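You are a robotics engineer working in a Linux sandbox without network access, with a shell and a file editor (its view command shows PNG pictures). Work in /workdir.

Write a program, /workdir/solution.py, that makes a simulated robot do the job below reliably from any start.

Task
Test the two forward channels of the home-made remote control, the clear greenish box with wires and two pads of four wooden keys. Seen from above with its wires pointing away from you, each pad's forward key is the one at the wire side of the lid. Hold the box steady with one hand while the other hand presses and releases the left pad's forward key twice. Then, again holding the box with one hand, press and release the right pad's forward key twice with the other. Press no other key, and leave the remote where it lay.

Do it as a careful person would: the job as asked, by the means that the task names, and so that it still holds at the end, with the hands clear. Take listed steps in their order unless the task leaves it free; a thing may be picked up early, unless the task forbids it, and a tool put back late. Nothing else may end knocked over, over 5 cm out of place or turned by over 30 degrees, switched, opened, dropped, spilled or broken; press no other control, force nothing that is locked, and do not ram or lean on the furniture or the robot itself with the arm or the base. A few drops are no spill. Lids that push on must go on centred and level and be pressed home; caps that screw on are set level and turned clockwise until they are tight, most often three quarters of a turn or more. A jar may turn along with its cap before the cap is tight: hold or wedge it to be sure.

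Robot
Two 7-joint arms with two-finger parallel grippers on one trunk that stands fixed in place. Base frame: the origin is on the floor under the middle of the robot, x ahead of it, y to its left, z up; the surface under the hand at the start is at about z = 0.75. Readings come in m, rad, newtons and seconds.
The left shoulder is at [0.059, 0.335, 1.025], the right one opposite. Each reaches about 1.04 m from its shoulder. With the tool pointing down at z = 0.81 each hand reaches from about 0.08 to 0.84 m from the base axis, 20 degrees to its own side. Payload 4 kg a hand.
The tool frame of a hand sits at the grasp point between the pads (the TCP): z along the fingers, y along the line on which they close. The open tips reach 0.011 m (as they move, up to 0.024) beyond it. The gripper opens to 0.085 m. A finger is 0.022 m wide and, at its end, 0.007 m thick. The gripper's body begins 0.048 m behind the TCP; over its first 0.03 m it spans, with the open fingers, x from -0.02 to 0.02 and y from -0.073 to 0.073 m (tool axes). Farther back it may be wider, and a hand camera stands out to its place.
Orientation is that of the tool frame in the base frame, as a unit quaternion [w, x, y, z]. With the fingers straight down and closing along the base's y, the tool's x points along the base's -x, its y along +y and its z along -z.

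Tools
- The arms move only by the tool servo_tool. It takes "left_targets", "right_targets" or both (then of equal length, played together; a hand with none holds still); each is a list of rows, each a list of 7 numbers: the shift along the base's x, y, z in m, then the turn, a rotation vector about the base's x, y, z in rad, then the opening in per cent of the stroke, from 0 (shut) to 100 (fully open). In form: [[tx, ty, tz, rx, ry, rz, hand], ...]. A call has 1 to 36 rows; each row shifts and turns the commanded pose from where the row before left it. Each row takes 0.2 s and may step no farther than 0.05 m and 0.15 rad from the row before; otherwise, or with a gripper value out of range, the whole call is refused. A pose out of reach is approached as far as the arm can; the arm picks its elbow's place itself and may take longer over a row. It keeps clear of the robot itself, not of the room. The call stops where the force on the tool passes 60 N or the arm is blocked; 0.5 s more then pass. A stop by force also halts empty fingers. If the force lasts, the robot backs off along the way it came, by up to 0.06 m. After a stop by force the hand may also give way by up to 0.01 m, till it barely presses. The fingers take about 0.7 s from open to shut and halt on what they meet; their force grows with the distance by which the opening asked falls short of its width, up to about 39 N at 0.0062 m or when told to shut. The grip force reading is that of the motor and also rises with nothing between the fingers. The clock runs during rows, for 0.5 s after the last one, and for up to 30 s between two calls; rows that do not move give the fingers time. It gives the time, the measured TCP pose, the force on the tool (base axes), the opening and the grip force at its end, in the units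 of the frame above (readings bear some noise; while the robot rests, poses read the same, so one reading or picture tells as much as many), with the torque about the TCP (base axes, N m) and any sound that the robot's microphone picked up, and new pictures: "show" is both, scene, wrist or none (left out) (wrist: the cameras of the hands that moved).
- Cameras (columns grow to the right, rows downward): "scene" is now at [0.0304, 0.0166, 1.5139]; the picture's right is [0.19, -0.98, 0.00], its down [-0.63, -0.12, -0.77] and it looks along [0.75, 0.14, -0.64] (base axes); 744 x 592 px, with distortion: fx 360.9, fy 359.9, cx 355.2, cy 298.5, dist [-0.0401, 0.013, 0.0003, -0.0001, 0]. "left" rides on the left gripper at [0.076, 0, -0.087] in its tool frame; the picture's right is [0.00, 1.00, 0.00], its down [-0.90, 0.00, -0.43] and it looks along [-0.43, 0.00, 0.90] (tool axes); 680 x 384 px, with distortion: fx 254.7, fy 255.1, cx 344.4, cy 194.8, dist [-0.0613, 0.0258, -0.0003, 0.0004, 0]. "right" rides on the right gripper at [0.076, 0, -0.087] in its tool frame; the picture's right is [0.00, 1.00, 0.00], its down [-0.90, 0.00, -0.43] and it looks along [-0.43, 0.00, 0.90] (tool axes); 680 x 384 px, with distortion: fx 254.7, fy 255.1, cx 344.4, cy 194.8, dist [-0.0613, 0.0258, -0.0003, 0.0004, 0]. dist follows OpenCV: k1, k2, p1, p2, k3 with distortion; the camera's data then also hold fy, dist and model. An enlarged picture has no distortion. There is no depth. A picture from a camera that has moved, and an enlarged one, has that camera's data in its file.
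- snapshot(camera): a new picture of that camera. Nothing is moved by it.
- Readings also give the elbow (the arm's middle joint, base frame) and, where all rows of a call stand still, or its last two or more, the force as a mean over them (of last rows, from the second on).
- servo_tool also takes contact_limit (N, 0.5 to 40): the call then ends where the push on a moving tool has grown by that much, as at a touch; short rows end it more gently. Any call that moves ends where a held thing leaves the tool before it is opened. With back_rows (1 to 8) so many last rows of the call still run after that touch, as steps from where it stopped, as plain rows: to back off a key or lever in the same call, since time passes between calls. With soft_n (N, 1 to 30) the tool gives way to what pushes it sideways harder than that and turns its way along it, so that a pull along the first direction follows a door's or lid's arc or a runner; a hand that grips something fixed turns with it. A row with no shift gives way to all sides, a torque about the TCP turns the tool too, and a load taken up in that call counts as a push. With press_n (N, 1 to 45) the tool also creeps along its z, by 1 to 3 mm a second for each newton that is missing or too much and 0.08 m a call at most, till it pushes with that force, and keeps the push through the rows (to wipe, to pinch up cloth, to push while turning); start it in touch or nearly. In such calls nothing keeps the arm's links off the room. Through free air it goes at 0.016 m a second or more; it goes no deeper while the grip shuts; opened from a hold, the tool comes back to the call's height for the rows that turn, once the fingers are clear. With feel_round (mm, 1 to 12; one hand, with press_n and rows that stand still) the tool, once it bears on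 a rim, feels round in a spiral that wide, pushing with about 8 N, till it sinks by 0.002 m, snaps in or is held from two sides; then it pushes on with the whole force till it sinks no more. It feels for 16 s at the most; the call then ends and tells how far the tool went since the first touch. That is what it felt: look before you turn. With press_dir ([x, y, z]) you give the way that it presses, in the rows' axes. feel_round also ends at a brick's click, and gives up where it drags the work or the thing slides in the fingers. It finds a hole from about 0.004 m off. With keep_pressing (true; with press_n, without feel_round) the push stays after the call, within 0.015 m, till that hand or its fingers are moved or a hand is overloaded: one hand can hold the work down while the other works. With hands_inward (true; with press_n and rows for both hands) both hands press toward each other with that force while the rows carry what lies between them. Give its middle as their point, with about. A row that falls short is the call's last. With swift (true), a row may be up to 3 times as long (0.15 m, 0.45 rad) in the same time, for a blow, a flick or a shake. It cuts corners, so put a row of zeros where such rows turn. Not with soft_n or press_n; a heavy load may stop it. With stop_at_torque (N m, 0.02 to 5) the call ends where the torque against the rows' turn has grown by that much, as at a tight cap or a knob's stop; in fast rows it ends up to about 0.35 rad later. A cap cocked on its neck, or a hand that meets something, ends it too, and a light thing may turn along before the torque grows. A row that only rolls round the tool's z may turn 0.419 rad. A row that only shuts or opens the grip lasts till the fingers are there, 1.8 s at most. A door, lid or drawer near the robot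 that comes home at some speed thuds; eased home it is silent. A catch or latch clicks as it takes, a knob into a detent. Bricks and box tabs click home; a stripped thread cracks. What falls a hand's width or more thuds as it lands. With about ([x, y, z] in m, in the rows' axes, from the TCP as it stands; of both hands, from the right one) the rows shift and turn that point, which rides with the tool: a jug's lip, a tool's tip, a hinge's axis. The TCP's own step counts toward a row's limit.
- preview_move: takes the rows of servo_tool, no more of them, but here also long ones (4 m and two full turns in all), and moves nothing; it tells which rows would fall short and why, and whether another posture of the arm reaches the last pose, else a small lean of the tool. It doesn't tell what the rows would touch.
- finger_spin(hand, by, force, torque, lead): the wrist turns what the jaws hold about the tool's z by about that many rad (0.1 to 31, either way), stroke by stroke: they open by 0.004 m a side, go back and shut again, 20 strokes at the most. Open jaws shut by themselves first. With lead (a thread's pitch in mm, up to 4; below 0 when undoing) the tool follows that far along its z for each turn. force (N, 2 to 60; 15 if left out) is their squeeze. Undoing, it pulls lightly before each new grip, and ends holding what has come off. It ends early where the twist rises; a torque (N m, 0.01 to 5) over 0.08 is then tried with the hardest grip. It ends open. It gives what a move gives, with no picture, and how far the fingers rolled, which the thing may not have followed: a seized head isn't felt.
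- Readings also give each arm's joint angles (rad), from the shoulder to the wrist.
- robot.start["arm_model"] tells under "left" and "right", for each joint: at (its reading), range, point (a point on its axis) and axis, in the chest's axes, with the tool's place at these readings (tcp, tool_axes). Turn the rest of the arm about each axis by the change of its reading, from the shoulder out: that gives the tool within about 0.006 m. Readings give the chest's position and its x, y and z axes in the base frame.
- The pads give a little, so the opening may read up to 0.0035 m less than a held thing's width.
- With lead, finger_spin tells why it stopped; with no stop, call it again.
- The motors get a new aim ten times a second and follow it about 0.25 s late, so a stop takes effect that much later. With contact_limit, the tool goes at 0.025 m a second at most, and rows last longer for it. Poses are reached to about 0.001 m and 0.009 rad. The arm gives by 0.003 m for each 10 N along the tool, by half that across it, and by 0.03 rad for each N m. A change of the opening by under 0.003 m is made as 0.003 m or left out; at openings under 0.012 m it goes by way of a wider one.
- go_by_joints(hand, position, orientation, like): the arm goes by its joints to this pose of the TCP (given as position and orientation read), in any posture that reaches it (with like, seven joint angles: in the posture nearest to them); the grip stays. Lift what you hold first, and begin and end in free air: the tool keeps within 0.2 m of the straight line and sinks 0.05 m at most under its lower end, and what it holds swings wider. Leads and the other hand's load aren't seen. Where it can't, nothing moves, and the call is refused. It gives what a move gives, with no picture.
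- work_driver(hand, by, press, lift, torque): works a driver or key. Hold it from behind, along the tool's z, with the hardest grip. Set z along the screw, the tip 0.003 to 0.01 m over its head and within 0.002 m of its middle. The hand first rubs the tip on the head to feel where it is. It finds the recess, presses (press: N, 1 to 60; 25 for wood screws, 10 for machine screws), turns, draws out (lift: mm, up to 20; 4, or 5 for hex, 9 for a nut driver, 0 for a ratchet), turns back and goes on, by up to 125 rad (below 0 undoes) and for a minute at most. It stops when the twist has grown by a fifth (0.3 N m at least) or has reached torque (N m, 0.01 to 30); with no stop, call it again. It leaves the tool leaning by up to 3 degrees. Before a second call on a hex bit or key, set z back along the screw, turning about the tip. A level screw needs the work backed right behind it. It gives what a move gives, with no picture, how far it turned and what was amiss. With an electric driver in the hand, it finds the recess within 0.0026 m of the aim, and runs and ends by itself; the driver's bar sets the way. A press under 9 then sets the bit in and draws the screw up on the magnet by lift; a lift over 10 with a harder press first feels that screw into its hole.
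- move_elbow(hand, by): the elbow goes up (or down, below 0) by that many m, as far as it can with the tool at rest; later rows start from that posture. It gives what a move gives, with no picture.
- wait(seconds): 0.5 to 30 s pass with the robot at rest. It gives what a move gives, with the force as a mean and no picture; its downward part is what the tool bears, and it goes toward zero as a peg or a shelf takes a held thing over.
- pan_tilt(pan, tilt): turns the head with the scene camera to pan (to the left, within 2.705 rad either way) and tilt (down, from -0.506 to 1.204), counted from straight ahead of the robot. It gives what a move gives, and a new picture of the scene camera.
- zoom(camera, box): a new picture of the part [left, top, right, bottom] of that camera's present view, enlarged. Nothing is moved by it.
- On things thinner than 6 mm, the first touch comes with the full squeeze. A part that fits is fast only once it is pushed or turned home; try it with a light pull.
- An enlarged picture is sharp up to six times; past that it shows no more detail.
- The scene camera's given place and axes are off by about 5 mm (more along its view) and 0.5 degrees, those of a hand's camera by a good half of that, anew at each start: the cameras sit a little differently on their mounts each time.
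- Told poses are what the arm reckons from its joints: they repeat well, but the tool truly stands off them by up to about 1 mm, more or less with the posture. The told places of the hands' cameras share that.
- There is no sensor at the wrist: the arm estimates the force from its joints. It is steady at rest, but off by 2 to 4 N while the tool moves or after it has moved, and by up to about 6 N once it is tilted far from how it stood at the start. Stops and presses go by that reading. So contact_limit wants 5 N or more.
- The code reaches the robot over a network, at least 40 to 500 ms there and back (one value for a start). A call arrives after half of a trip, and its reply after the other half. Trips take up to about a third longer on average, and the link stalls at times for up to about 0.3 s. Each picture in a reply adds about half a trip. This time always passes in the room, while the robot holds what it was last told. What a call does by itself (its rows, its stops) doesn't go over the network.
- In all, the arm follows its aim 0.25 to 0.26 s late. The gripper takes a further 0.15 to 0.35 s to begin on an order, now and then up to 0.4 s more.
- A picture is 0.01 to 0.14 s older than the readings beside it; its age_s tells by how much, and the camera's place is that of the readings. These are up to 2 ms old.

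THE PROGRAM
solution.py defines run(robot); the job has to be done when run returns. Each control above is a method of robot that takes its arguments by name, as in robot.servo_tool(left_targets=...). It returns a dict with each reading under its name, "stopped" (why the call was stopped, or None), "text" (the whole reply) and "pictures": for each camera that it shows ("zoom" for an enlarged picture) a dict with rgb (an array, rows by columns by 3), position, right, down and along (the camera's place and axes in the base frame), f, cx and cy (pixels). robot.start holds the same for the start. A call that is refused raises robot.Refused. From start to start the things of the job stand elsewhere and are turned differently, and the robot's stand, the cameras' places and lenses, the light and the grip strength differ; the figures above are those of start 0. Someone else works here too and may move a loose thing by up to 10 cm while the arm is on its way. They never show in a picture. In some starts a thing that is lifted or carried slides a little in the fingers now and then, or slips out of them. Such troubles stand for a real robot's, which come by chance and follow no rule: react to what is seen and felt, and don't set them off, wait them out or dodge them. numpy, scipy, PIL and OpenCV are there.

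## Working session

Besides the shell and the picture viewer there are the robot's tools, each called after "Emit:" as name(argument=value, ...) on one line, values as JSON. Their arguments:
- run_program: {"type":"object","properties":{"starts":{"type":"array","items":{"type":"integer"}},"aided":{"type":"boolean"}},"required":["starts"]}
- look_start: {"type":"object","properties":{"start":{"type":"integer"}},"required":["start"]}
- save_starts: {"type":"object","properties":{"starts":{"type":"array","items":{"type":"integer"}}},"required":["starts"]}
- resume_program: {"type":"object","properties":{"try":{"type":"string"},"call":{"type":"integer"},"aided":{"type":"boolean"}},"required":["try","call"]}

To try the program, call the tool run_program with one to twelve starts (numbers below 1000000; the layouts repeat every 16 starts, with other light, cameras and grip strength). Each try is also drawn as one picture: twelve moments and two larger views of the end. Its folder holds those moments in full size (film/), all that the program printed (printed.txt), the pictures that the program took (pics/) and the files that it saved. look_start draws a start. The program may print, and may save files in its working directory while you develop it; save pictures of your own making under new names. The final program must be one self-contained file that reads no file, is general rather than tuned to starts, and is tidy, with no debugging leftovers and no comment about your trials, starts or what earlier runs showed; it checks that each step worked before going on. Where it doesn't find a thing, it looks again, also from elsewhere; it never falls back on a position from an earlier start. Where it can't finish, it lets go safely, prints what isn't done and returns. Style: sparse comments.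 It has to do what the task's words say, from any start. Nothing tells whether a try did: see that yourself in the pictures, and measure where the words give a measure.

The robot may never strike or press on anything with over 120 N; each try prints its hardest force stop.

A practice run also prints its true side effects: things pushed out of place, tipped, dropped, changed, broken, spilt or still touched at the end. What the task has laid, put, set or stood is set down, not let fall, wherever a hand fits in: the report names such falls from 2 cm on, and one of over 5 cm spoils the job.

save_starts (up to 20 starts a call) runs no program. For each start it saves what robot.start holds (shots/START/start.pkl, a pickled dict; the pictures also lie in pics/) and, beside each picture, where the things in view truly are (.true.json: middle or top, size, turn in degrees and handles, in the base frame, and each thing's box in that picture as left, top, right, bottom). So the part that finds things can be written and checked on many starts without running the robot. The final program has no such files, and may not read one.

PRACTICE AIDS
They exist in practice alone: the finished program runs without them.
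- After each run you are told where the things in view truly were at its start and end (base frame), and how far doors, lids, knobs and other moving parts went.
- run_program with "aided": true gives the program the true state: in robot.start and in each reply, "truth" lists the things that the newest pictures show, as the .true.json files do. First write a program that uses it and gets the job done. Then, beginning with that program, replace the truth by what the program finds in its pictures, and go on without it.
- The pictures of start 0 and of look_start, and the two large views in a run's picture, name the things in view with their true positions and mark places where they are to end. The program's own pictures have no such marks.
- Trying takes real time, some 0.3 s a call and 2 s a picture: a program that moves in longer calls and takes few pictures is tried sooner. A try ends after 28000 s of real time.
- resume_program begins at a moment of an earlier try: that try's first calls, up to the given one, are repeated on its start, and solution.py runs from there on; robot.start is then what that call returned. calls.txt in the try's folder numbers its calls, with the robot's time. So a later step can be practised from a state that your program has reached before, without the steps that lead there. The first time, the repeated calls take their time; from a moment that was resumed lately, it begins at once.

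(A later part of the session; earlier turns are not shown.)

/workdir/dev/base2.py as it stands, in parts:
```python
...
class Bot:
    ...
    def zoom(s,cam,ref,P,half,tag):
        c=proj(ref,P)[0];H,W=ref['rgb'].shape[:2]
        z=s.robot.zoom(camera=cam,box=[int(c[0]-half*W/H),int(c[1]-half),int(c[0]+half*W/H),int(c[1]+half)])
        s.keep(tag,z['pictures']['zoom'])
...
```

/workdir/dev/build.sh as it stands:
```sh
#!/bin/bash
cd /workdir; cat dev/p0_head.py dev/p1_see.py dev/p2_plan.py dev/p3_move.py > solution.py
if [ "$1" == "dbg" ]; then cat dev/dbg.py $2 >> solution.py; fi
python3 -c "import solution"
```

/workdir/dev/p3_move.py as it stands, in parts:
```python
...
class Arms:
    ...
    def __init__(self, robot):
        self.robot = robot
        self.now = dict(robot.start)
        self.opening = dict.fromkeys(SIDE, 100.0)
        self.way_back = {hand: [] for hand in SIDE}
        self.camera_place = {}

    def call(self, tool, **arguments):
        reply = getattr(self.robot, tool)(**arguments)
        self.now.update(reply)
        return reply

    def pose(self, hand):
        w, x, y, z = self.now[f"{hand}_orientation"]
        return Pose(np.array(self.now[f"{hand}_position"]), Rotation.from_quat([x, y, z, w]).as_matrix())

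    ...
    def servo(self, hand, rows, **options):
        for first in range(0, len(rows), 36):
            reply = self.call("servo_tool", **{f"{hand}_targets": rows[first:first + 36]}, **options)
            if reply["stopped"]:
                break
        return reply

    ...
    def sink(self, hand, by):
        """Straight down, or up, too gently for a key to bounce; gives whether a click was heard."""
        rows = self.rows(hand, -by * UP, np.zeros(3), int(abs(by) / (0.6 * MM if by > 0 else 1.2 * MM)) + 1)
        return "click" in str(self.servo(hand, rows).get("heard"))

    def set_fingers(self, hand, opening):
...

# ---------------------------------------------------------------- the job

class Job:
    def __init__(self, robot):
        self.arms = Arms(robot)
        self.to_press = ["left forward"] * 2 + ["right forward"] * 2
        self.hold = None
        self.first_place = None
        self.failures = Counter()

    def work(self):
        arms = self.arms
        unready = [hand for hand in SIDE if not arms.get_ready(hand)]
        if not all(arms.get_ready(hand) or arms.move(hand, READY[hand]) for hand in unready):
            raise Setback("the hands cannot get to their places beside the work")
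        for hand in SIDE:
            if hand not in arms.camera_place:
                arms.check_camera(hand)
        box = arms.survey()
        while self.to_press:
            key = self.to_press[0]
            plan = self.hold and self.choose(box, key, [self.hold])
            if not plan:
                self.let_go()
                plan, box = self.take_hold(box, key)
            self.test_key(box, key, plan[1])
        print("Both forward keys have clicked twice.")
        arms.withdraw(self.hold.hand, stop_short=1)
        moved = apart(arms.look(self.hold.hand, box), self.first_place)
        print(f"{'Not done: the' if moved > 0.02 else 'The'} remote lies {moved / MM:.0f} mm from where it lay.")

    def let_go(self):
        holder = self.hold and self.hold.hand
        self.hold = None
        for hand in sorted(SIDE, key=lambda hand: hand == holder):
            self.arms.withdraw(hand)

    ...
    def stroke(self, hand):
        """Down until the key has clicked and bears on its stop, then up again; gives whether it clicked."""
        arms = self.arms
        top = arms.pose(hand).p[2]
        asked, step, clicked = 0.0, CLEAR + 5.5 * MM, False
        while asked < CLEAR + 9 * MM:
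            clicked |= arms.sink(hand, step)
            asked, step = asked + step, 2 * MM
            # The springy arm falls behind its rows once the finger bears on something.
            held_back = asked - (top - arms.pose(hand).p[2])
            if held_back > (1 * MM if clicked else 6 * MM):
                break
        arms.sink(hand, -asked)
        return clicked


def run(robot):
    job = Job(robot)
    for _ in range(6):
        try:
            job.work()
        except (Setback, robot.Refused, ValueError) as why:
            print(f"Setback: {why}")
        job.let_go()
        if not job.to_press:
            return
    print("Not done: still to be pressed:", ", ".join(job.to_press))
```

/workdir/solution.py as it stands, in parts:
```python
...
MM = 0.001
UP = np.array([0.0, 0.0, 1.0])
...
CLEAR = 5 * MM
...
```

Emit:
run_program(starts=[1600,2401,3202,4003,4804,5605,6406,7207])

```text
start 1600: the program ran to its end; ended at 134 s after 67 calls; force stops 0; side effects: none; picture: runs/026_start1600/film.png
truly, at the start (base frame, m): remote control middle [0.747, -0.103, 0.76], turned 99.0 degrees; left pad forward key middle [0.733, -0.137, 0.775], slid to -0.0 (shut 0.0, open 0.002); right pad forward key middle [0.721, -0.071, 0.775], slid to -0.0 (shut 0.0, open 0.002); blue and red wire middle [0.598, -0.074, 0.753]; green and black wire middle [0.597, -0.075, 0.753]; near gear motor middle [0.687, -0.02, 0.755], turned -60.0 degrees; near small motor middle [0.694, -0.04, 0.758], turned -78.0 degrees; blue and red wire middle [0.631, -0.087, 0.753]; green and black wire middle [0.633, -0.087, 0.754]; far gear motor middle [0.642, -0.087, 0.755], turned -91.0 degrees; far small motor middle [0.654, -0.105, 0.758],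 turned -82.0 degrees; craft stick middle [0.79, 0.235, 0.751], turned -87.0 degrees; right pad inner key middle [0.737, -0.082, 0.775], slid to -0.0 (shut 0.0, open 0.002); craft stick offcut middle [0.725, 0.352, 0.751], turned 10.0 degrees; craft stick middle [0.797, 0.262, 0.751], turned -80.0 degrees; spare motor middle [0.735, -0.36, 0.758], turned -30.0 degrees
truly, at the end (base frame, m): remote control middle [0.747, -0.103, 0.76], turned 100.0 degrees; left pad forward key middle [0.733, -0.138, 0.775], slid to -0.0 (shut 0.0, open 0.002); right pad forward key middle [0.721, -0.072, 0.775], slid to -0.0 (shut 0.0, open 0.002); spare motor middle [0.735, -0.36, 0.758], turned -30.0 degrees; craft stick offcut middle [0.725, 0.352, 0.751], turned 10.0 degrees; spare motor middle [0.74, -0.46, 0.758], turned -110.0 degrees; lithium cell middle [0.776, -0.265, 0.761], turned -89.0 degrees; solder coil middle [0.79, -0.39, 0.754], turned -90.0 degrees; craft stick middle [0.79, 0.316, 0.751], turned -82.0 degrees; cardboard plate middle [0.8, 0.44, 0.751], turned -86.0 degrees; craft stick middle [0.804, 0.289, 0.751], turned -87.0 degrees; cell tray middle [0.8, -0.265, 0.757], turned -90.0 degrees; craft stick middle [0.797, 0.262, 0.751], turned -80.0 degrees; craft stick offcut middle [0.725, 0.55, 0.751], turned -18.0 degrees; craft stick middle [0.79, 0.235, 0.751], turned -87.0 degrees; left pad outer key middle [0.748, -0.15, 0.775], slid to -0.0 (shut 0.0, open 0.002)
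truly, parts that move: left pad forward key slides from 0 (shut) to 2 (open) mm: -0 at the start, -0 to 1.5 on the way, -0 at the end; right pad forward key slides from 0 (shut) to 2 (open) mm: -0 at the start, -0 to 1.5 on the way, -0 at the end; right pad inner key slides from 0 (shut) to 2 (open) mm: -0 at the start, -0 to -0 on the way, -0 at the end; left pad outer key slides from 0 (shut) to 2 (open) mm: -0 at the start, -0 to -0 on the way, -0 at the end; right pad outer key slides from 0 (shut) to 2 (open) mm: -0 at the start, -0 to -0 on the way, -0 at the end; right pad reverse key slides from 0 (shut) to 2 (open) mm: -0 at the start, -0 to -0 on the way, -0 at the end; remote control lid turns from 0 (shut) to 125 (open) degrees: -0 at the start, -0 to -0 on the way, -0 at the end; near small motor flag turns from 0 (shut) to 360 (open) degrees: -0 at the start, -0 to -0 on the way, -0 at the end
Both forward keys have clicked twice.
The remote lies 2 mm from where it lay.

start 2401: the program ran to its end; ended at 118 s after 67 calls; force stops 0; side effects: none; picture: runs/026_start2401/film.png
truly, at the start (base frame, m): remote control middle [0.738, -0.174, 0.76], turned 165.0 degrees; left pad forward key middle [0.763, -0.201, 0.775], slid to -0.0 (shut 0.0, open 0.002); blue and red wire middle [0.651, -0.298, 0.753]; green and black wire middle [0.651, -0.3, 0.753]; blue and red wire middle [0.676, -0.273, 0.753]; green and black wire middle [0.677, -0.271, 0.754]; far gear motor middle [0.681, -0.263, 0.755], turned -25.0 degrees; near gear motor middle [0.638, -0.195, 0.755], turned 6.0 degrees; far gear motor flag middle [0.69, -0.243, 0.755], turned to -0.0 degrees (shut 0.0, open 360.0); far small motor middle [0.702, -0.26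, 0.758], turned -16.0 degrees; near small motor middle [0.659, -0.197, 0.758], turned -12.0 degrees; near gear motor flag middle [0.636, -0.173, 0.755], turned to 0.0 degrees (shut 0.0, open 360.0); spare motor middle [0.735, -0.41, 0.758], turned -30.0 degrees; lithium cell middle [0.776, -0.315, 0.761], turned -89.0 degrees; spare motor middle [0.74, -0.51, 0.758], turned -110.0 degrees; remote control lid middle [0.739, -0.173, 0.77], turned to -0.0 degrees (shut 0.0, open 125.0)
truly, at the end (base frame, m): remote control middle [0.738, -0.173, 0.76], turned 165.0 degrees; left pad forward key middle [0.764, -0.2, 0.775], slid to -0.0 (shut 0.0, open 0.002); right pad forward key middle [0.699, -0.183, 0.775], slid to -0.0 (shut 0.0, open 0.002); green and black wire middle [0.652, -0.299, 0.753]; blue and red wire middle [0.651, -0.298, 0.753]; blue and red wire middle [0.676, -0.272, 0.753]; green and black wire middle [0.677, -0.27, 0.754]; far gear motor middle [0.681, -0.263, 0.755], turned -25.0 degrees; spare motor middle [0.735, -0.41, 0.758], turned -30.0 degrees; far small motor middle [0.702, -0.26, 0.758], turned -16.0 degrees; far small motor flag middle [0.703, -0.255, 0.758], turned to -0.0 degrees (shut 0.0, open 360.0); craft stick offcut middle [0.725, 0.302, 0.751], turned 10.0 degrees; spare motor shaft middle [0.744, -0.394, 0.758], turned to -0.0 degrees (shut 0.0, open 360.0); wire snippet middle [0.715, -0.469, 0.751], turned -20.0 degrees; near gear motor middle [0.638, -0.195, 0.755], turned 6.0 degrees; near small motor middle [0.659, -0.197, 0.758], turned -12.0 degrees
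truly, parts that move: left pad forward key slides from 0 (shut) to 2 (open) mm: -0 at the start, -0 to 1.5 on the way, -0 at the end; far gear motor flag turns from 0 (shut) to 360 (open) degrees: -0 at the start, -0 to 3312.2 on the way, 3312.2 at the end; near gear motor flag turns from 0 (shut) to 360 (open) degrees: 0 at the start, 0 to 2987.8 on the way, 2987.8 at the end; remote control lid turns from 0 (shut) to 125 (open) degrees: -0 at the start, -0 to -0 on the way, -0 at the end; right pad forward key slides from 0 (shut) to 2 (open) mm: -0 at the start, -0 to 1.5 on the way, -0 at the end; far small motor flag turns from 0 (shut) to 360 (open) degrees: -0 at the start, -0 to -0 on the way, -0 at the end; near small motor flag turns from 0 (shut) to 360 (open) degrees: -0 at the start, -0 to -0 on the way, -0 at the end; right pad outer key slides from 0 (shut) to 2 (open) mm: -0 at the start, -0 to -0 on the way, -0 at the end
Both forward keys have clicked twice.
The remote lies 1 mm from where it lay.

start 3202: the program ran to its end; ended at 119 s after 67 calls; force stops 0; side effects: none; picture: runs/026_start3202/film.png
truly, at the start (base frame, m): remote control middle [0.805, -0.005, 0.76], turned 3.0 degrees; right pad forward key middle [0.838, 0.017, 0.775], slid to -0.0 (shut 0.0, open 0.002); far small motor middle [0.811, 0.088, 0.758], turned -178.0 degrees; blue and red wire middle [0.832, 0.108, 0.753]; green and black wire middle [0.832, 0.106, 0.754]; far gear motor middle [0.83, 0.098, 0.755], turned 174.0 degrees; spare motor middle [0.835, -0.311, 0.758], turned -30.0 degrees
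truly, at the end (base frame, m): remote control middle [0.805, -0.005, 0.76], turned 3.0 degrees; left pad forward key middle [0.772, 0.012, 0.775], slid to -0.0 (shut 0.0, open 0.002); right pad forward key middle [0.839, 0.017, 0.775], slid to -0.0 (shut 0.0, open 0.002); craft stick offcut middle [0.825, 0.402, 0.751], turned 10.0 degrees; spare motor middle [0.835, -0.311, 0.758], turned -30.0 degrees; spare motor middle [0.84, -0.41, 0.758], turned -110.0 degrees; solder coil middle [0.89, -0.34, 0.754], turned -90.0 degrees; craft stick middle [0.89, 0.366, 0.751], turned -82.0 degrees; craft stick middle [0.89, 0.285, 0.751], turned -87.0 degrees; craft stick middle [0.897, 0.312, 0.751], turned -80.0 degrees; lithium cell middle [0.876, -0.215, 0.761], turned -89.0 degrees; craft stick middle [0.904, 0.339, 0.751], turned -87.0 degrees; pliers middle [0.854, -0.582, 0.756], turned -78.0 degrees; green and black wire middle [0.847, 0.142, 0.753]; blue and red wire middle [0.848, 0.141, 0.753]; cardboard plate middle [0.9, 0.49, 0.751], turned -86.0 degrees
truly, parts that move: right pad forward key slides from 0 (shut) to 2 (open) mm: -0 at the start, -0 to 1.5 on the way, -0 at the end; left pad forward key slides from 0 (shut) to 2 (open) mm: -0 at the start, -0 to 1.5 on the way, -0 at the end; spare motor shaft turns from 0 (shut) to 360 (open) degrees: -0 at the start, -0 to -0 on the way, -0 at the end; left pad outer key slides from 0 (shut) to 2 (open) mm: -0 at the start, -0 to -0 on the way, -0 at the end; left pad reverse key slides from 0 (shut) to 2 (open) mm: -0 at the start, -0 to -0 on the way, -0 at the end; left pad inner key slides from 0 (shut) to 2 (open) mm: -0 at the start, -0 to -0 on the way, -0 at the end; remote control lid turns from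 0 (shut) to 125 (open) degrees: -0 at the start, -0 to -0 on the way, -0 at the end; right pad inner key slides from 0 (shut) to 2 (open) mm: -0 at the start, -0 to -0 on the way, -0 at the end
Both forward keys have clicked twice.
The remote lies 0 mm from where it lay.

start 4003: the program ran to its end; ended at 135 s after 67 calls; force stops 0; side effects: none; picture: runs/026_start4003/film.png
truly, at the start (base frame, m): remote control middle [0.758, -0.026, 0.76], turned -121.0 degrees; left pad forward key middle [0.791, -0.009, 0.775], slid to -0.0 (shut 0.0, open 0.002); right pad forward key middle [0.758, -0.066, 0.775], slid to -0.0 (shut 0.0, open 0.002); right pad outer key middle [0.739, -0.069, 0.775], slid to -0.0 (shut 0.0, open 0.002); right pad reverse key middle [0.734, -0.051, 0.775], slid to -0.0 (shut 0.0, open 0.002); near gear motor middle [0.751, -0.128, 0.755], turned 79.0 degrees; near small motor middle [0.758, -0.108, 0.758], turned 61.0 degrees; right pad inner key middle [0.752, -0.048, 0.775], slid to -0.0 (shut 0.0, open 0.002); remote control lid middle [0.757, -0.024, 0.77], turned to -0.0 degrees (shut 0.0, open 125.0); lithium cell middle [0.74, -0.015, 0.759], turned -121.0 degrees; left pad inner key middle [0.772, -0.013, 0.775], slid to -0.0 (shut 0.0, open 0.002); left pad reverse key middle [0.769, 0.006, 0.775], slid to -0.0 (shut 0.0, open 0.002); craft stick offcut middle [0.775, 0.352, 0.751], turned 10.0 degrees; lithium cell middle [0.826, -0.265, 0.761], turned -89.0 degrees; spare motor middle [0.785, -0.361, 0.758], turned -30.0 degrees; far gear motor middle [0.828, -0.106, 0.755], turned 49.0 degrees
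truly, at the end (base frame, m): remote control middle [0.758, -0.025, 0.76], turned -121.0 degrees; left pad forward key middle [0.791, -0.007, 0.775], slid to -0.0 (shut 0.0, open 0.002); right pad forward key middle [0.758, -0.065, 0.775], slid to -0.0 (shut 0.0, open 0.002); craft stick offcut middle [0.775, 0.352, 0.751], turned 10.0 degrees; spare motor middle [0.785, -0.361, 0.758], turned -30.0 degrees; spare motor middle [0.79, -0.46, 0.758], turned -110.0 degrees; lithium cell middle [0.826, -0.265, 0.761], turned -89.0 degrees; solder coil middle [0.84, -0.39, 0.754], turned -90.0 degrees; craft stick middle [0.84, 0.316, 0.751], turned -82.0 degrees; craft stick offcut middle [0.775, 0.55, 0.751], turned -18.0 degrees; near gear motor flag middle [0.729, -0.124, 0.755], turned to 4133.8 degrees (shut 0.0, open 360.0); cardboard plate middle [0.85, 0.44, 0.751], turned -86.0 degrees; craft stick middle [0.854, 0.289, 0.751], turned -87.0 degrees; craft stick middle [0.847, 0.262, 0.751], turned -80.0 degrees; near gear motor middle [0.751, -0.128, 0.755], turned 79.0 degrees; cell tray middle [0.85, -0.265, 0.757], turned -90.0 degrees
truly, parts that move: left pad forward key slides from 0 (shut) to 2 (open) mm: -0 at the start, -0 to 1.5 on the way, -0 at the end; right pad forward key slides from 0 (shut) to 2 (open) mm: -0 at the start, -0 to 1.5 on the way, -0 at the end; right pad outer key slides from 0 (shut) to 2 (open) mm: -0 at the start, -0 to -0 on the way, -0 at the end; right pad reverse key slides from 0 (shut) to 2 (open) mm: -0 at the start, -0 to -0 on the way, -0 at the end; right pad inner key slides from 0 (shut) to 2 (open) mm: -0 at the start, -0 to -0 on the way, -0 at the end; remote control lid turns from 0 (shut) to 125 (open)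 degrees: -0 at the start, -0 to -0 on the way, -0 at the end; left pad inner key slides from 0 (shut) to 2 (open) mm: -0 at the start, -0 to -0 on the way, -0 at the end; left pad reverse key slides from 0 (shut) to 2 (open) mm: -0 at the start, -0 to -0 on the way, -0 at the end
Both forward keys have clicked twice.
The remote lies 2 mm from where it lay.

start 4804: the program ran to its end; ended at 118 s after 67 calls; force stops 0; side effects: none; picture: runs/026_start4804/film.png
truly, at the start (base frame, m): remote control middle [0.711, -0.048, 0.76], turned 26.0 degrees; left pad forward key middle [0.674, -0.045, 0.775], slid to -0.0 (shut 0.0, open 0.002); green and black wire middle [0.693, 0.104, 0.753]; blue and red wire middle [0.694, 0.103, 0.753]; blue and red wire middle [0.692, 0.067, 0.753]; green and black wire middle [0.693, 0.065, 0.754]; far small motor middle [0.681, 0.04, 0.758], turned -155.0 degrees; far small motor flag middle [0.683, 0.036, 0.758], turned to -0.0 degrees (shut 0.0, open 360.0); far gear motor middle [0.695, 0.057, 0.755], turned -163.0 degrees; left pad outer key middle [0.666, -0.062, 0.775], slid to -0.0 (shut 0.0, open 0.002); left pad reverse key middle [0.685, -0.069, 0.775], slid to -0.0 (shut 0.0, open 0.002); left pad inner key middle [0.692, -0.052, 0.775], slid to -0.0 (shut 0.0, open 0.002); right pad inner key middle [0.728, -0.032, 0.775], slid to -0.0 (shut 0.0, open 0.002); near small motor middle [0.755, 0.021, 0.758], turned -151.0 degrees; remote control lid middle [0.711, -0.05, 0.77], turned to -0.0 degrees (shut 0.0, open 125.0); near gear motor middle [0.772, 0.034, 0.755], turned -133.0 degrees
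truly, at the end (base frame, m): remote control middle [0.711, -0.048, 0.76], turned 26.0 degrees; left pad forward key middle [0.674, -0.045, 0.775], slid to -0.0 (shut 0.0, open 0.002); right pad forward key middle [0.733, -0.014, 0.775], slid to -0.0 (shut 0.0, open 0.002); craft stick offcut middle [0.725, 0.402, 0.751], turned 10.0 degrees; spare motor middle [0.735, -0.31, 0.758], turned -30.0 degrees; spare motor middle [0.74, -0.41, 0.758], turned -110.0 degrees; solder coil middle [0.79, -0.34, 0.754], turned -90.0 degrees; craft stick middle [0.79, 0.366, 0.751], turned -82.0 degrees; craft stick middle [0.797, 0.312, 0.751], turned -80.0 degrees; craft stick middle [0.79, 0.285, 0.751], turned -87.0 degrees; craft stick middle [0.804, 0.339, 0.751], turned -87.0 degrees; lithium cell middle [0.776, -0.215, 0.761], turned -89.0 degrees; cardboard plate middle [0.8, 0.49, 0.751], turned -86.0 degrees; cell tray middle [0.8, -0.215, 0.757], turned -90.0 degrees; pliers middle [0.754, -0.582, 0.756], turned -78.0 degrees; lithium cell middle [0.824, -0.215, 0.761], turned -89.0 degrees
truly, parts that move: left pad forward key slides from 0 (shut) to 2 (open) mm: -0 at the start, -0 to 1.5 on the way, -0 at the end; far small motor flag turns from 0 (shut) to 360 (open) degrees: -0 at the start, -0 to -0 on the way, -0 at the end; left pad outer key slides from 0 (shut) to 2 (open) mm: -0 at the start, -0 to -0 on the way, -0 at the end; left pad reverse key slides from 0 (shut) to 2 (open) mm: -0 at the start, -0 to -0 on the way, -0 at the end; left pad inner key slides from 0 (shut) to 2 (open) mm: -0 at the start, -0 to -0 on the way, -0 at the end; right pad inner key slides from 0 (shut) to 2 (open) mm: -0 at the start, -0 to -0 on the way, -0 at the end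; remote control lid turns from 0 (shut) to 125 (open) degrees: -0 at the start, -0 to -0 on the way, -0 at the end; right pad forward key slides from 0 (shut) to 2 (open) mm: -0 at the start, -0 to 1.5 on the way, -0 at the end
Both forward keys have clicked twice.
The remote lies 1 mm from where it lay.

start 5605: the program ran to its end; ended at 122 s after 67 calls; force stops 0; side effects: none; picture: runs/026_start5605/film.png
truly, at the start (base frame, m): remote control middle [0.789, 0.164, 0.76], turned 136.0 degrees; left pad forward key middle [0.799, 0.128, 0.775], slid to -0.0 (shut 0.0, open 0.002); right pad forward key middle [0.75, 0.173, 0.775], slid to -0.0 (shut 0.0, open 0.002); craft stick offcut middle [0.775, 0.402, 0.751], turned 10.0 degrees; craft stick offcut middle [0.775, 0.6, 0.751], turned -18.0 degrees; green and black wire middle [0.653, 0.095, 0.753]; blue and red wire middle [0.653, 0.096, 0.753]; cardboard plate middle [0.85, 0.49, 0.751], turned -86.0 degrees; craft stick middle [0.84, 0.366, 0.751], turned -82.0 degrees; blue and red wire middle [0.687, 0.107, 0.753]; green and black wire middle [0.689, 0.108, 0.754]; near gear motor flag middle [0.7, 0.213, 0.755], turned to 0.0 degrees (shut 0.0, open 360.0); far gear motor middle [0.696, 0.113, 0.755], turned -53.0 degrees; craft stick middle [0.854, 0.339, 0.751], turned -87.0 degrees; far small motor middle [0.717, 0.106, 0.758], turned -45.0 degrees; far small motor flag middle [0.72, 0.109, 0.758], turned to -0.0 degrees (shut 0.0, open 360.0)
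truly, at the end (base frame, m): remote control middle [0.789, 0.164, 0.76], turned 136.0 degrees; left pad forward key middle [0.799, 0.128, 0.775], slid to -0.0 (shut 0.0, open 0.002); right pad forward key middle [0.75, 0.174, 0.775], slid to -0.0 (shut 0.0, open 0.002); near gear motor flag middle [0.7, 0.213, 0.755], turned to 3258.6 degrees (shut 0.0, open 360.0); near gear motor middle [0.691, 0.193, 0.755], turned -23.0 degrees; craft stick offcut middle [0.775, 0.402, 0.751], turned 10.0 degrees; spare motor middle [0.785, -0.31, 0.758], turned -30.0 degrees; spare motor middle [0.79, -0.41, 0.758], turned -110.0 degrees; near small motor flag middle [0.712, 0.186, 0.758], turned to -0.0 degrees (shut 0.0, open 360.0); near small motor middle [0.709, 0.182, 0.758], turned -41.0 degrees; right pad outer key middle [0.751, 0.193, 0.775], slid to -0.0 (shut 0.0, open 0.002); wire snippet middle [0.776, -0.475, 0.751], turned -120.0 degrees; right pad reverse key middle [0.77, 0.193, 0.775], slid to -0.0 (shut 0.0, open 0.002); right pad inner key middle [0.769, 0.175, 0.775], slid to -0.0 (shut 0.0, open 0.002); wire snippet middle [0.81, -0.279, 0.751], turned -70.0 degrees; solder coil middle [0.84, -0.34, 0.754], turned -90.0 degrees
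truly, parts that move: left pad forward key slides from 0 (shut) to 2 (open) mm: -0 at the start, -0 to 1.5 on the way, -0 at the end; right pad forward key slides from 0 (shut) to 2 (open) mm: -0 at the start, -0 to 1.5 on the way, -0 at the end; near gear motor flag turns from 0 (shut) to 360 (open) degrees: 0 at the start, 0 to 3258.6 on the way, 3258.6 at the end; far small motor flag turns from 0 (shut) to 360 (open) degrees: -0 at the start, -0 to -0 on the way, -0 at the end; near small motor flag turns from 0 (shut) to 360 (open) degrees: -0 at the start, -0 to -0 on the way, -0 at the end; right pad outer key slides from 0 (shut) to 2 (open) mm: -0 at the start, -0 to -0 on the way, -0 at the end; right pad reverse key slides from 0 (shut) to 2 (open) mm: -0 at the start, -0 to -0 on the way, -0 at the end; right pad inner key slides from 0 (shut) to 2 (open) mm: -0 at the start, -0 to -0 on the way, -0 at the end
Both forward keys have clicked twice.
The remote lies 1 mm from where it lay.

start 6406: the program ran to its end; ended at 121 s after 61 calls; force stops 0; side effects: none; picture: runs/026_start6406/film.png
truly, at the start (base frame, m): remote control middle [0.722, -0.104, 0.76], turned 22.0 degrees; left pad forward key middle [0.685, -0.098, 0.775], slid to -0.0 (shut 0.0, open 0.002); right pad forward key middle [0.746, -0.072, 0.775], slid to -0.0 (shut 0.0, open 0.002); spare motor middle [0.735, -0.36, 0.758], turned -30.0 degrees; spare motor middle [0.74, -0.46, 0.758], turned -110.0 degrees; solder coil middle [0.79, -0.39, 0.754], turned -90.0 degrees; lithium cell middle [0.776, -0.265, 0.761], turned -89.0 degrees; cell tray middle [0.8, -0.265, 0.757], turned -90.0 degrees; left pad outer key middle [0.677, -0.115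, 0.775], slid to -0.0 (shut 0.0, open 0.002); left pad reverse key middle [0.695, -0.123, 0.775], slid to -0.0 (shut 0.0, open 0.002); lithium cell middle [0.824, -0.265, 0.761], turned -89.0 degrees; left pad inner key middle [0.703, -0.106, 0.775], slid to -0.0 (shut 0.0, open 0.002); lithium cell middle [0.73, -0.124, 0.759], turned 22.0 degrees; remote control lid middle [0.722, -0.106, 0.77], turned to -0.0 degrees (shut 0.0, open 125.0); green and black wire middle [0.714, 0.048, 0.753]; blue and red wire middle [0.715, 0.048, 0.753]
truly, at the end (base frame, m): remote control middle [0.722, -0.104, 0.76], turned 22.0 degrees; left pad forward key middle [0.685, -0.098, 0.775], slid to -0.0 (shut 0.0, open 0.002); right pad forward key middle [0.747, -0.072, 0.775], slid to -0.0 (shut 0.0, open 0.002); craft stick offcut middle [0.725, 0.352, 0.751], turned 10.0 degrees; spare motor middle [0.735, -0.36, 0.758], turned -30.0 degrees; spare motor middle [0.74, -0.46, 0.758], turned -110.0 degrees; lithium cell middle [0.776, -0.265, 0.761], turned -89.0 degrees; solder coil middle [0.79, -0.39, 0.754], turned -90.0 degrees; craft stick middle [0.79, 0.316, 0.751], turned -82.0 degrees; cardboard plate middle [0.8, 0.44, 0.751], turned -86.0 degrees; craft stick middle [0.804, 0.289, 0.751], turned -87.0 degrees; craft stick middle [0.797, 0.262, 0.751], turned -80.0 degrees; craft stick offcut middle [0.725, 0.55, 0.751], turned -18.0 degrees; cell tray middle [0.8, -0.265, 0.757], turned -90.0 degrees; left pad outer key middle [0.677, -0.115, 0.775], slid to -0.0 (shut 0.0, open 0.002); left pad reverse key middle [0.695, -0.123, 0.775], slid to -0.0 (shut 0.0, open 0.002)
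truly, parts that move: left pad forward key slides from 0 (shut) to 2 (open) mm: -0 at the start, -0 to 1.5 on the way, -0 at the end; right pad forward key slides from 0 (shut) to 2 (open) mm: -0 at the start, -0 to 1.5 on the way, -0 at the end; left pad outer key slides from 0 (shut) to 2 (open) mm: -0 at the start, -0 to -0 on the way, -0 at the end; left pad reverse key slides from 0 (shut) to 2 (open) mm: -0 at the start, -0 to -0 on the way, -0 at the end; left pad inner key slides from 0 (shut) to 2 (open) mm: -0 at the start, -0 to -0 on the way, -0 at the end; remote control lid turns from 0 (shut) to 125 (open) degrees: -0 at the start, -0 to -0 on the way, -0 at the end; right pad inner key slides from 0 (shut) to 2 (open) mm: -0 at the start, -0 to -0 on the way, -0 at the end; right pad reverse key slides from 0 (shut) to 2 (open) mm: -0 at the start, -0 to -0 on the way, -0 at the end
Both forward keys have clicked twice.
The remote lies 1 mm from where it lay.

start 7207: the program ran to its end; ended at 128 s after 67 calls; force stops 0; side effects: none; picture: runs/026_start7207/film.png
truly, at the start (base frame, m): remote control middle [0.835, 0.096, 0.76], turned -110.0 degrees; left pad forward key middle [0.864, 0.119, 0.775], slid to -0.0 (shut 0.0, open 0.002); spare motor middle [0.785, -0.361, 0.758], turned -30.0 degrees; lithium cell middle [0.826, -0.265, 0.761], turned -89.0 degrees; craft stick offcut middle [0.775, 0.352, 0.751], turned 10.0 degrees; cell tray middle [0.85, -0.265, 0.757], turned -90.0 degrees; lithium cell middle [0.874, -0.265, 0.761], turned -89.0 degrees
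truly, at the end (base frame, m): remote control middle [0.834, 0.097, 0.76], turned -111.0 degrees; left pad forward key middle [0.864, 0.12, 0.775], slid to -0.0 (shut 0.0, open 0.002); right pad forward key middle [0.841, 0.057, 0.775], slid to -0.0 (shut 0.0, open 0.002); spare motor middle [0.785, -0.361, 0.758], turned -30.0 degrees; spare motor middle [0.79, -0.46, 0.758], turned -110.0 degrees; lithium cell middle [0.826, -0.265, 0.761], turned -89.0 degrees; solder coil middle [0.84, -0.39, 0.754], turned -90.0 degrees; craft stick middle [0.84, 0.316, 0.751], turned -82.0 degrees; cardboard plate middle [0.85, 0.44, 0.751], turned -86.0 degrees; craft stick middle [0.854, 0.289, 0.751], turned -87.0 degrees; cell tray middle [0.85, -0.265, 0.757], turned -90.0 degrees; craft stick middle [0.847, 0.262, 0.751], turned -80.0 degrees; craft stick middle [0.84, 0.235, 0.751], turned -87.0 degrees; lithium cell middle [0.874, -0.265, 0.761], turned -89.0 degrees; left pad reverse key middle [0.839, 0.129, 0.775], slid to -0.0 (shut 0.0, open 0.002); brass tip cleaner middle [0.925, -0.365, 0.761], turned -90.0 degrees
truly, parts that move: left pad forward key slides from 0 (shut) to 2 (open) mm: -0 at the start, -0 to 1.5 on the way, -0 at the end; left pad reverse key slides from 0 (shut) to 2 (open) mm: -0 at the start, -0 to -0 on the way, -0 at the end; left pad outer key slides from 0 (shut) to 2 (open) mm: -0 at the start, -0 to -0 on the way, -0 at the end; left pad inner key slides from 0 (shut) to 2 (open) mm: -0 at the start, -0 to -0 on the way, -0 at the end; right pad forward key slides from 0 (shut) to 2 (open) mm: -0 at the start, -0 to 1.5 on the way, -0 at the end; spare motor shaft turns from 0 (shut) to 360 (open) degrees: -0 at the start, -0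 to -0 on the way, -0 at the end; right pad reverse key slides from 0 (shut) to 2 (open) mm: -0 at the start, -0 to -0 on the way, -0 at the end; right pad outer key slides from 0 (shut) to 2 (open) mm: -0 at the start, -0 to -0 on the way, -0 at the end
Both forward keys have clicked twice.
The remote lies 1 mm from where it lay.
```

```bash
cd /workdir; cp solution.py /tmp/final_v1.py; ls runs/026_start3202/pics | grep png | tr '\n' ' '; python3 - <<'E'
import cv2,glob,numpy as np
ims=[]
for d in sorted(glob.glob('runs/026_*')):
    z=sorted(glob.glob(d+'/pics/*zoom.png'))
    row=[cv2.resize(cv2.imread(f),(340,192)) for f in z[-3:-1]]
    r=np.hstack(row);cv2.putText(r,d[9:],(4,14),0,.5,(0,255,255),1);ims.append(r)
cv2.imwrite('/tmp/o.png',np.hstack([np.vstack(ims[:4]),np.vstack(ims[4:])]))
E
```

```text
000_left.png 000_right.png 000_scene.png 006_left.png 007_zoom.png 009_right.png 010_zoom.png 011_scene.png 012_zoom.png 018_right.png 019_zoom.png 025_right.png 026_zoom.png 029_right.png 030_zoom.png 038_left.png 039_zoom.png 059_left.png 060_zoom.png 082_right.png 083_zoom.png 
```

View /tmp/o.png

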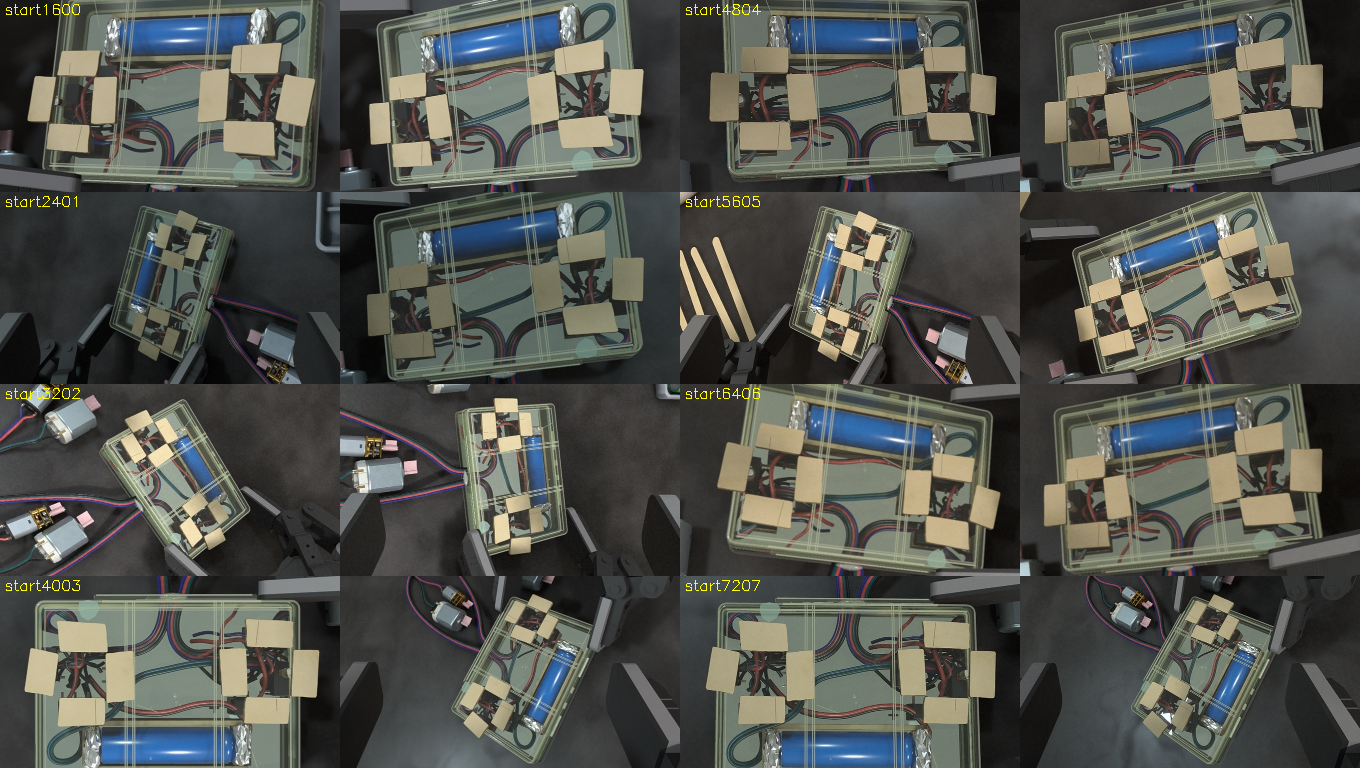

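```bash
cd /workdir; python3 - <<'E'
p='dev/p3_move.py'
s=open(p).read()
def rep(a,b):
    global s
    assert s.count(a)==1,a
    s=s.replace(a,b)
rep('''        self.camera_place = {}

''','''        self.camera_place = {}
        self.clicks = 0

''')
rep('''        self.now.update(reply)
''','''        self.now.update(reply)
        self.clicks += str(reply.get("heard")).count("click")
''')
rep('''        """Straight down, or up, too gently for a key to bounce; gives whether a click was heard."""
        rows = self.rows(hand, -by * UP, np.zeros(3), int(abs(by) / (0.6 * MM if by > 0 else 1.2 * MM)) + 1)
        return "click" in str(self.servo(hand, rows).get("heard"))
''','''        """Straight down, or up, too gently for a key to bounce."""
        count = int(abs(by) / (0.6 * MM if by > 0 else 1.2 * MM)) + 1
        self.servo(hand, self.rows(hand, -by * UP, np.zeros(3), count))
''')
rep('''        top = arms.pose(hand).p[2]
        asked, step, clicked = 0.0, CLEAR + 5.5 * MM, False
''','''        top, clicks = arms.pose(hand).p[2], arms.clicks
        asked, step = 0.0, CLEAR + 5.5 * MM
''')
rep("            clicked |= arms.sink(hand, step)\n","            arms.sink(hand, step)\n")
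rep("(1 * MM if clicked else 6 * MM)","(1 * MM if arms.clicks > clicks else 6 * MM)")
rep("        return clicked\n","        return arms.clicks > clicks\n")
rep('''        self.to_press = ["left forward"] * 2 + ["right forward"] * 2
''','''        self.to_press = list(PRESSES)
''')
rep('''        print("Both forward keys have clicked twice.")
''','''        print("Both forward keys have been pressed and released twice.")
''')
rep('''        job.let_go()
        if not job.to_press:
            return
    print("Not done: still to be pressed:", ", ".join(job.to_press))
''','''        job.let_go()
        if not job.to_press:
            break
    if job.to_press:
        print("Not done: still to be pressed:", ", ".join(job.to_press))
    if job.arms.clicks > CLICKS_PER_PRESS * (len(PRESSES) - len(job.to_press)):
        print("There were more clicks than presses: a key has bounced or been brushed.")
''')
rep('''# ---------------------------------------------------------------- the job

''','''# ---------------------------------------------------------------- the job

PRESSES = ["left forward"] * 2 + ["right forward"] * 2
CLICKS_PER_PRESS = 2


''')
open(p,'w').write(s)
E
dev/build.sh dbg; sed -n '/^# -* the job/,/^import pickle/p' solution.py | tail -75
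```

```text
        arms, hand = self.arms, hold.hand
        self.hold = hold
        self.first_place = self.first_place or box
        goal = box.carry(hold.pose)
        arms.move(hand, box.carry(hovering_pose(hold)))
        arms.advance(hand, goal, step=0.005, contact_limit=7)
        if arms.pose(hand).p[2] > goal.p[2] + 4 * MM:
            self.fail(hold, f"the {hand} hand met something on its way down")
        if hold.gap:
            arms.set_fingers(hand, 100 * (GRIP_WIDTH - 6 * MM) / STROKE)
        else:
            arms.sink(hand, 6 * MM)
        if not self.is_held(box):
            self.fail(hold, f"the {hand} hand has no firm hold of the remote")

    def is_held(self, box):
        hand, now = self.hold.hand, self.arms.now
        if self.hold.gap:
            return abs(now[f"{hand}_opening"] - GRIP_WIDTH) < 4 * MM and now[f"{hand}_finger_force"] > 6
        return abs(self.arms.pose(hand).p[2] - box.carry(self.hold.pose).p[2]) < 4 * MM

    def test_key(self, held, key, press):
        arms, hand = self.arms, press.hand
        if not arms.advance(hand, held.carry(viewing_pose(press))):
            self.fail(press, f"the {hand} hand did not get over the {key} key")
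        box = arms.look(hand, held)
        if apart(box, held) > 11 * MM:
            raise Setback("the remote is not where it was gripped")
        arms.set_fingers(hand, 0.0)
        if not arms.advance(hand, box.carry(hovering_pose(press)), step=0.005, contact_limit=10):
            self.fail(press, f"the {hand} hand did not get down to the {key} key")
        arms.advance(hand, box.carry(press.pose).shifted(CLEAR * UP), step=0.004)
        while self.to_press[:1] == [key]:
            if not self.is_held(held):
                raise Setback("the hold on the remote has slipped")
            if not self.stroke(hand):
                self.fail(press, f"the {key} key did not click")
            self.to_press.pop(0)
            if arms.pose(hand).p[2] < box.carry(press.pose).p[2] + CLEAR / 2:
                raise Setback(f"the finger did not come off the {key} key")
        arms.withdraw(hand)

    def stroke(self, hand):
        """Down until the key has clicked and bears on its stop, then up again; gives whether it clicked."""
        arms = self.arms
        top, clicks = arms.pose(hand).p[2], arms.clicks
        asked, step = 0.0, CLEAR + 5.5 * MM
        while asked < CLEAR + 9 * MM:
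            arms.sink(hand, step)
            asked, step = asked + step, 2 * MM
            # The springy arm falls behind its rows once the finger bears on something.
            held_back = asked - (top - arms.pose(hand).p[2])
            if held_back > (1 * MM if arms.clicks > clicks else 6 * MM):
                break
        arms.sink(hand, -asked)
        return arms.clicks > clicks


def run(robot):
    job = Job(robot)
    for _ in range(6):
        try:
            job.work()
        except (Setback, robot.Refused, ValueError) as why:
            print(f"Setback: {why}")
        job.let_go()
        if not job.to_press:
            break
    if job.to_press:
        print("Not done: still to be pressed:", ", ".join(job.to_press))
    if job.arms.clicks > CLICKS_PER_PRESS * (len(PRESSES) - len(job.to_press)):
        print("There were more clicks than presses: a key has bounced or been brushed.")


import pickle, time
```

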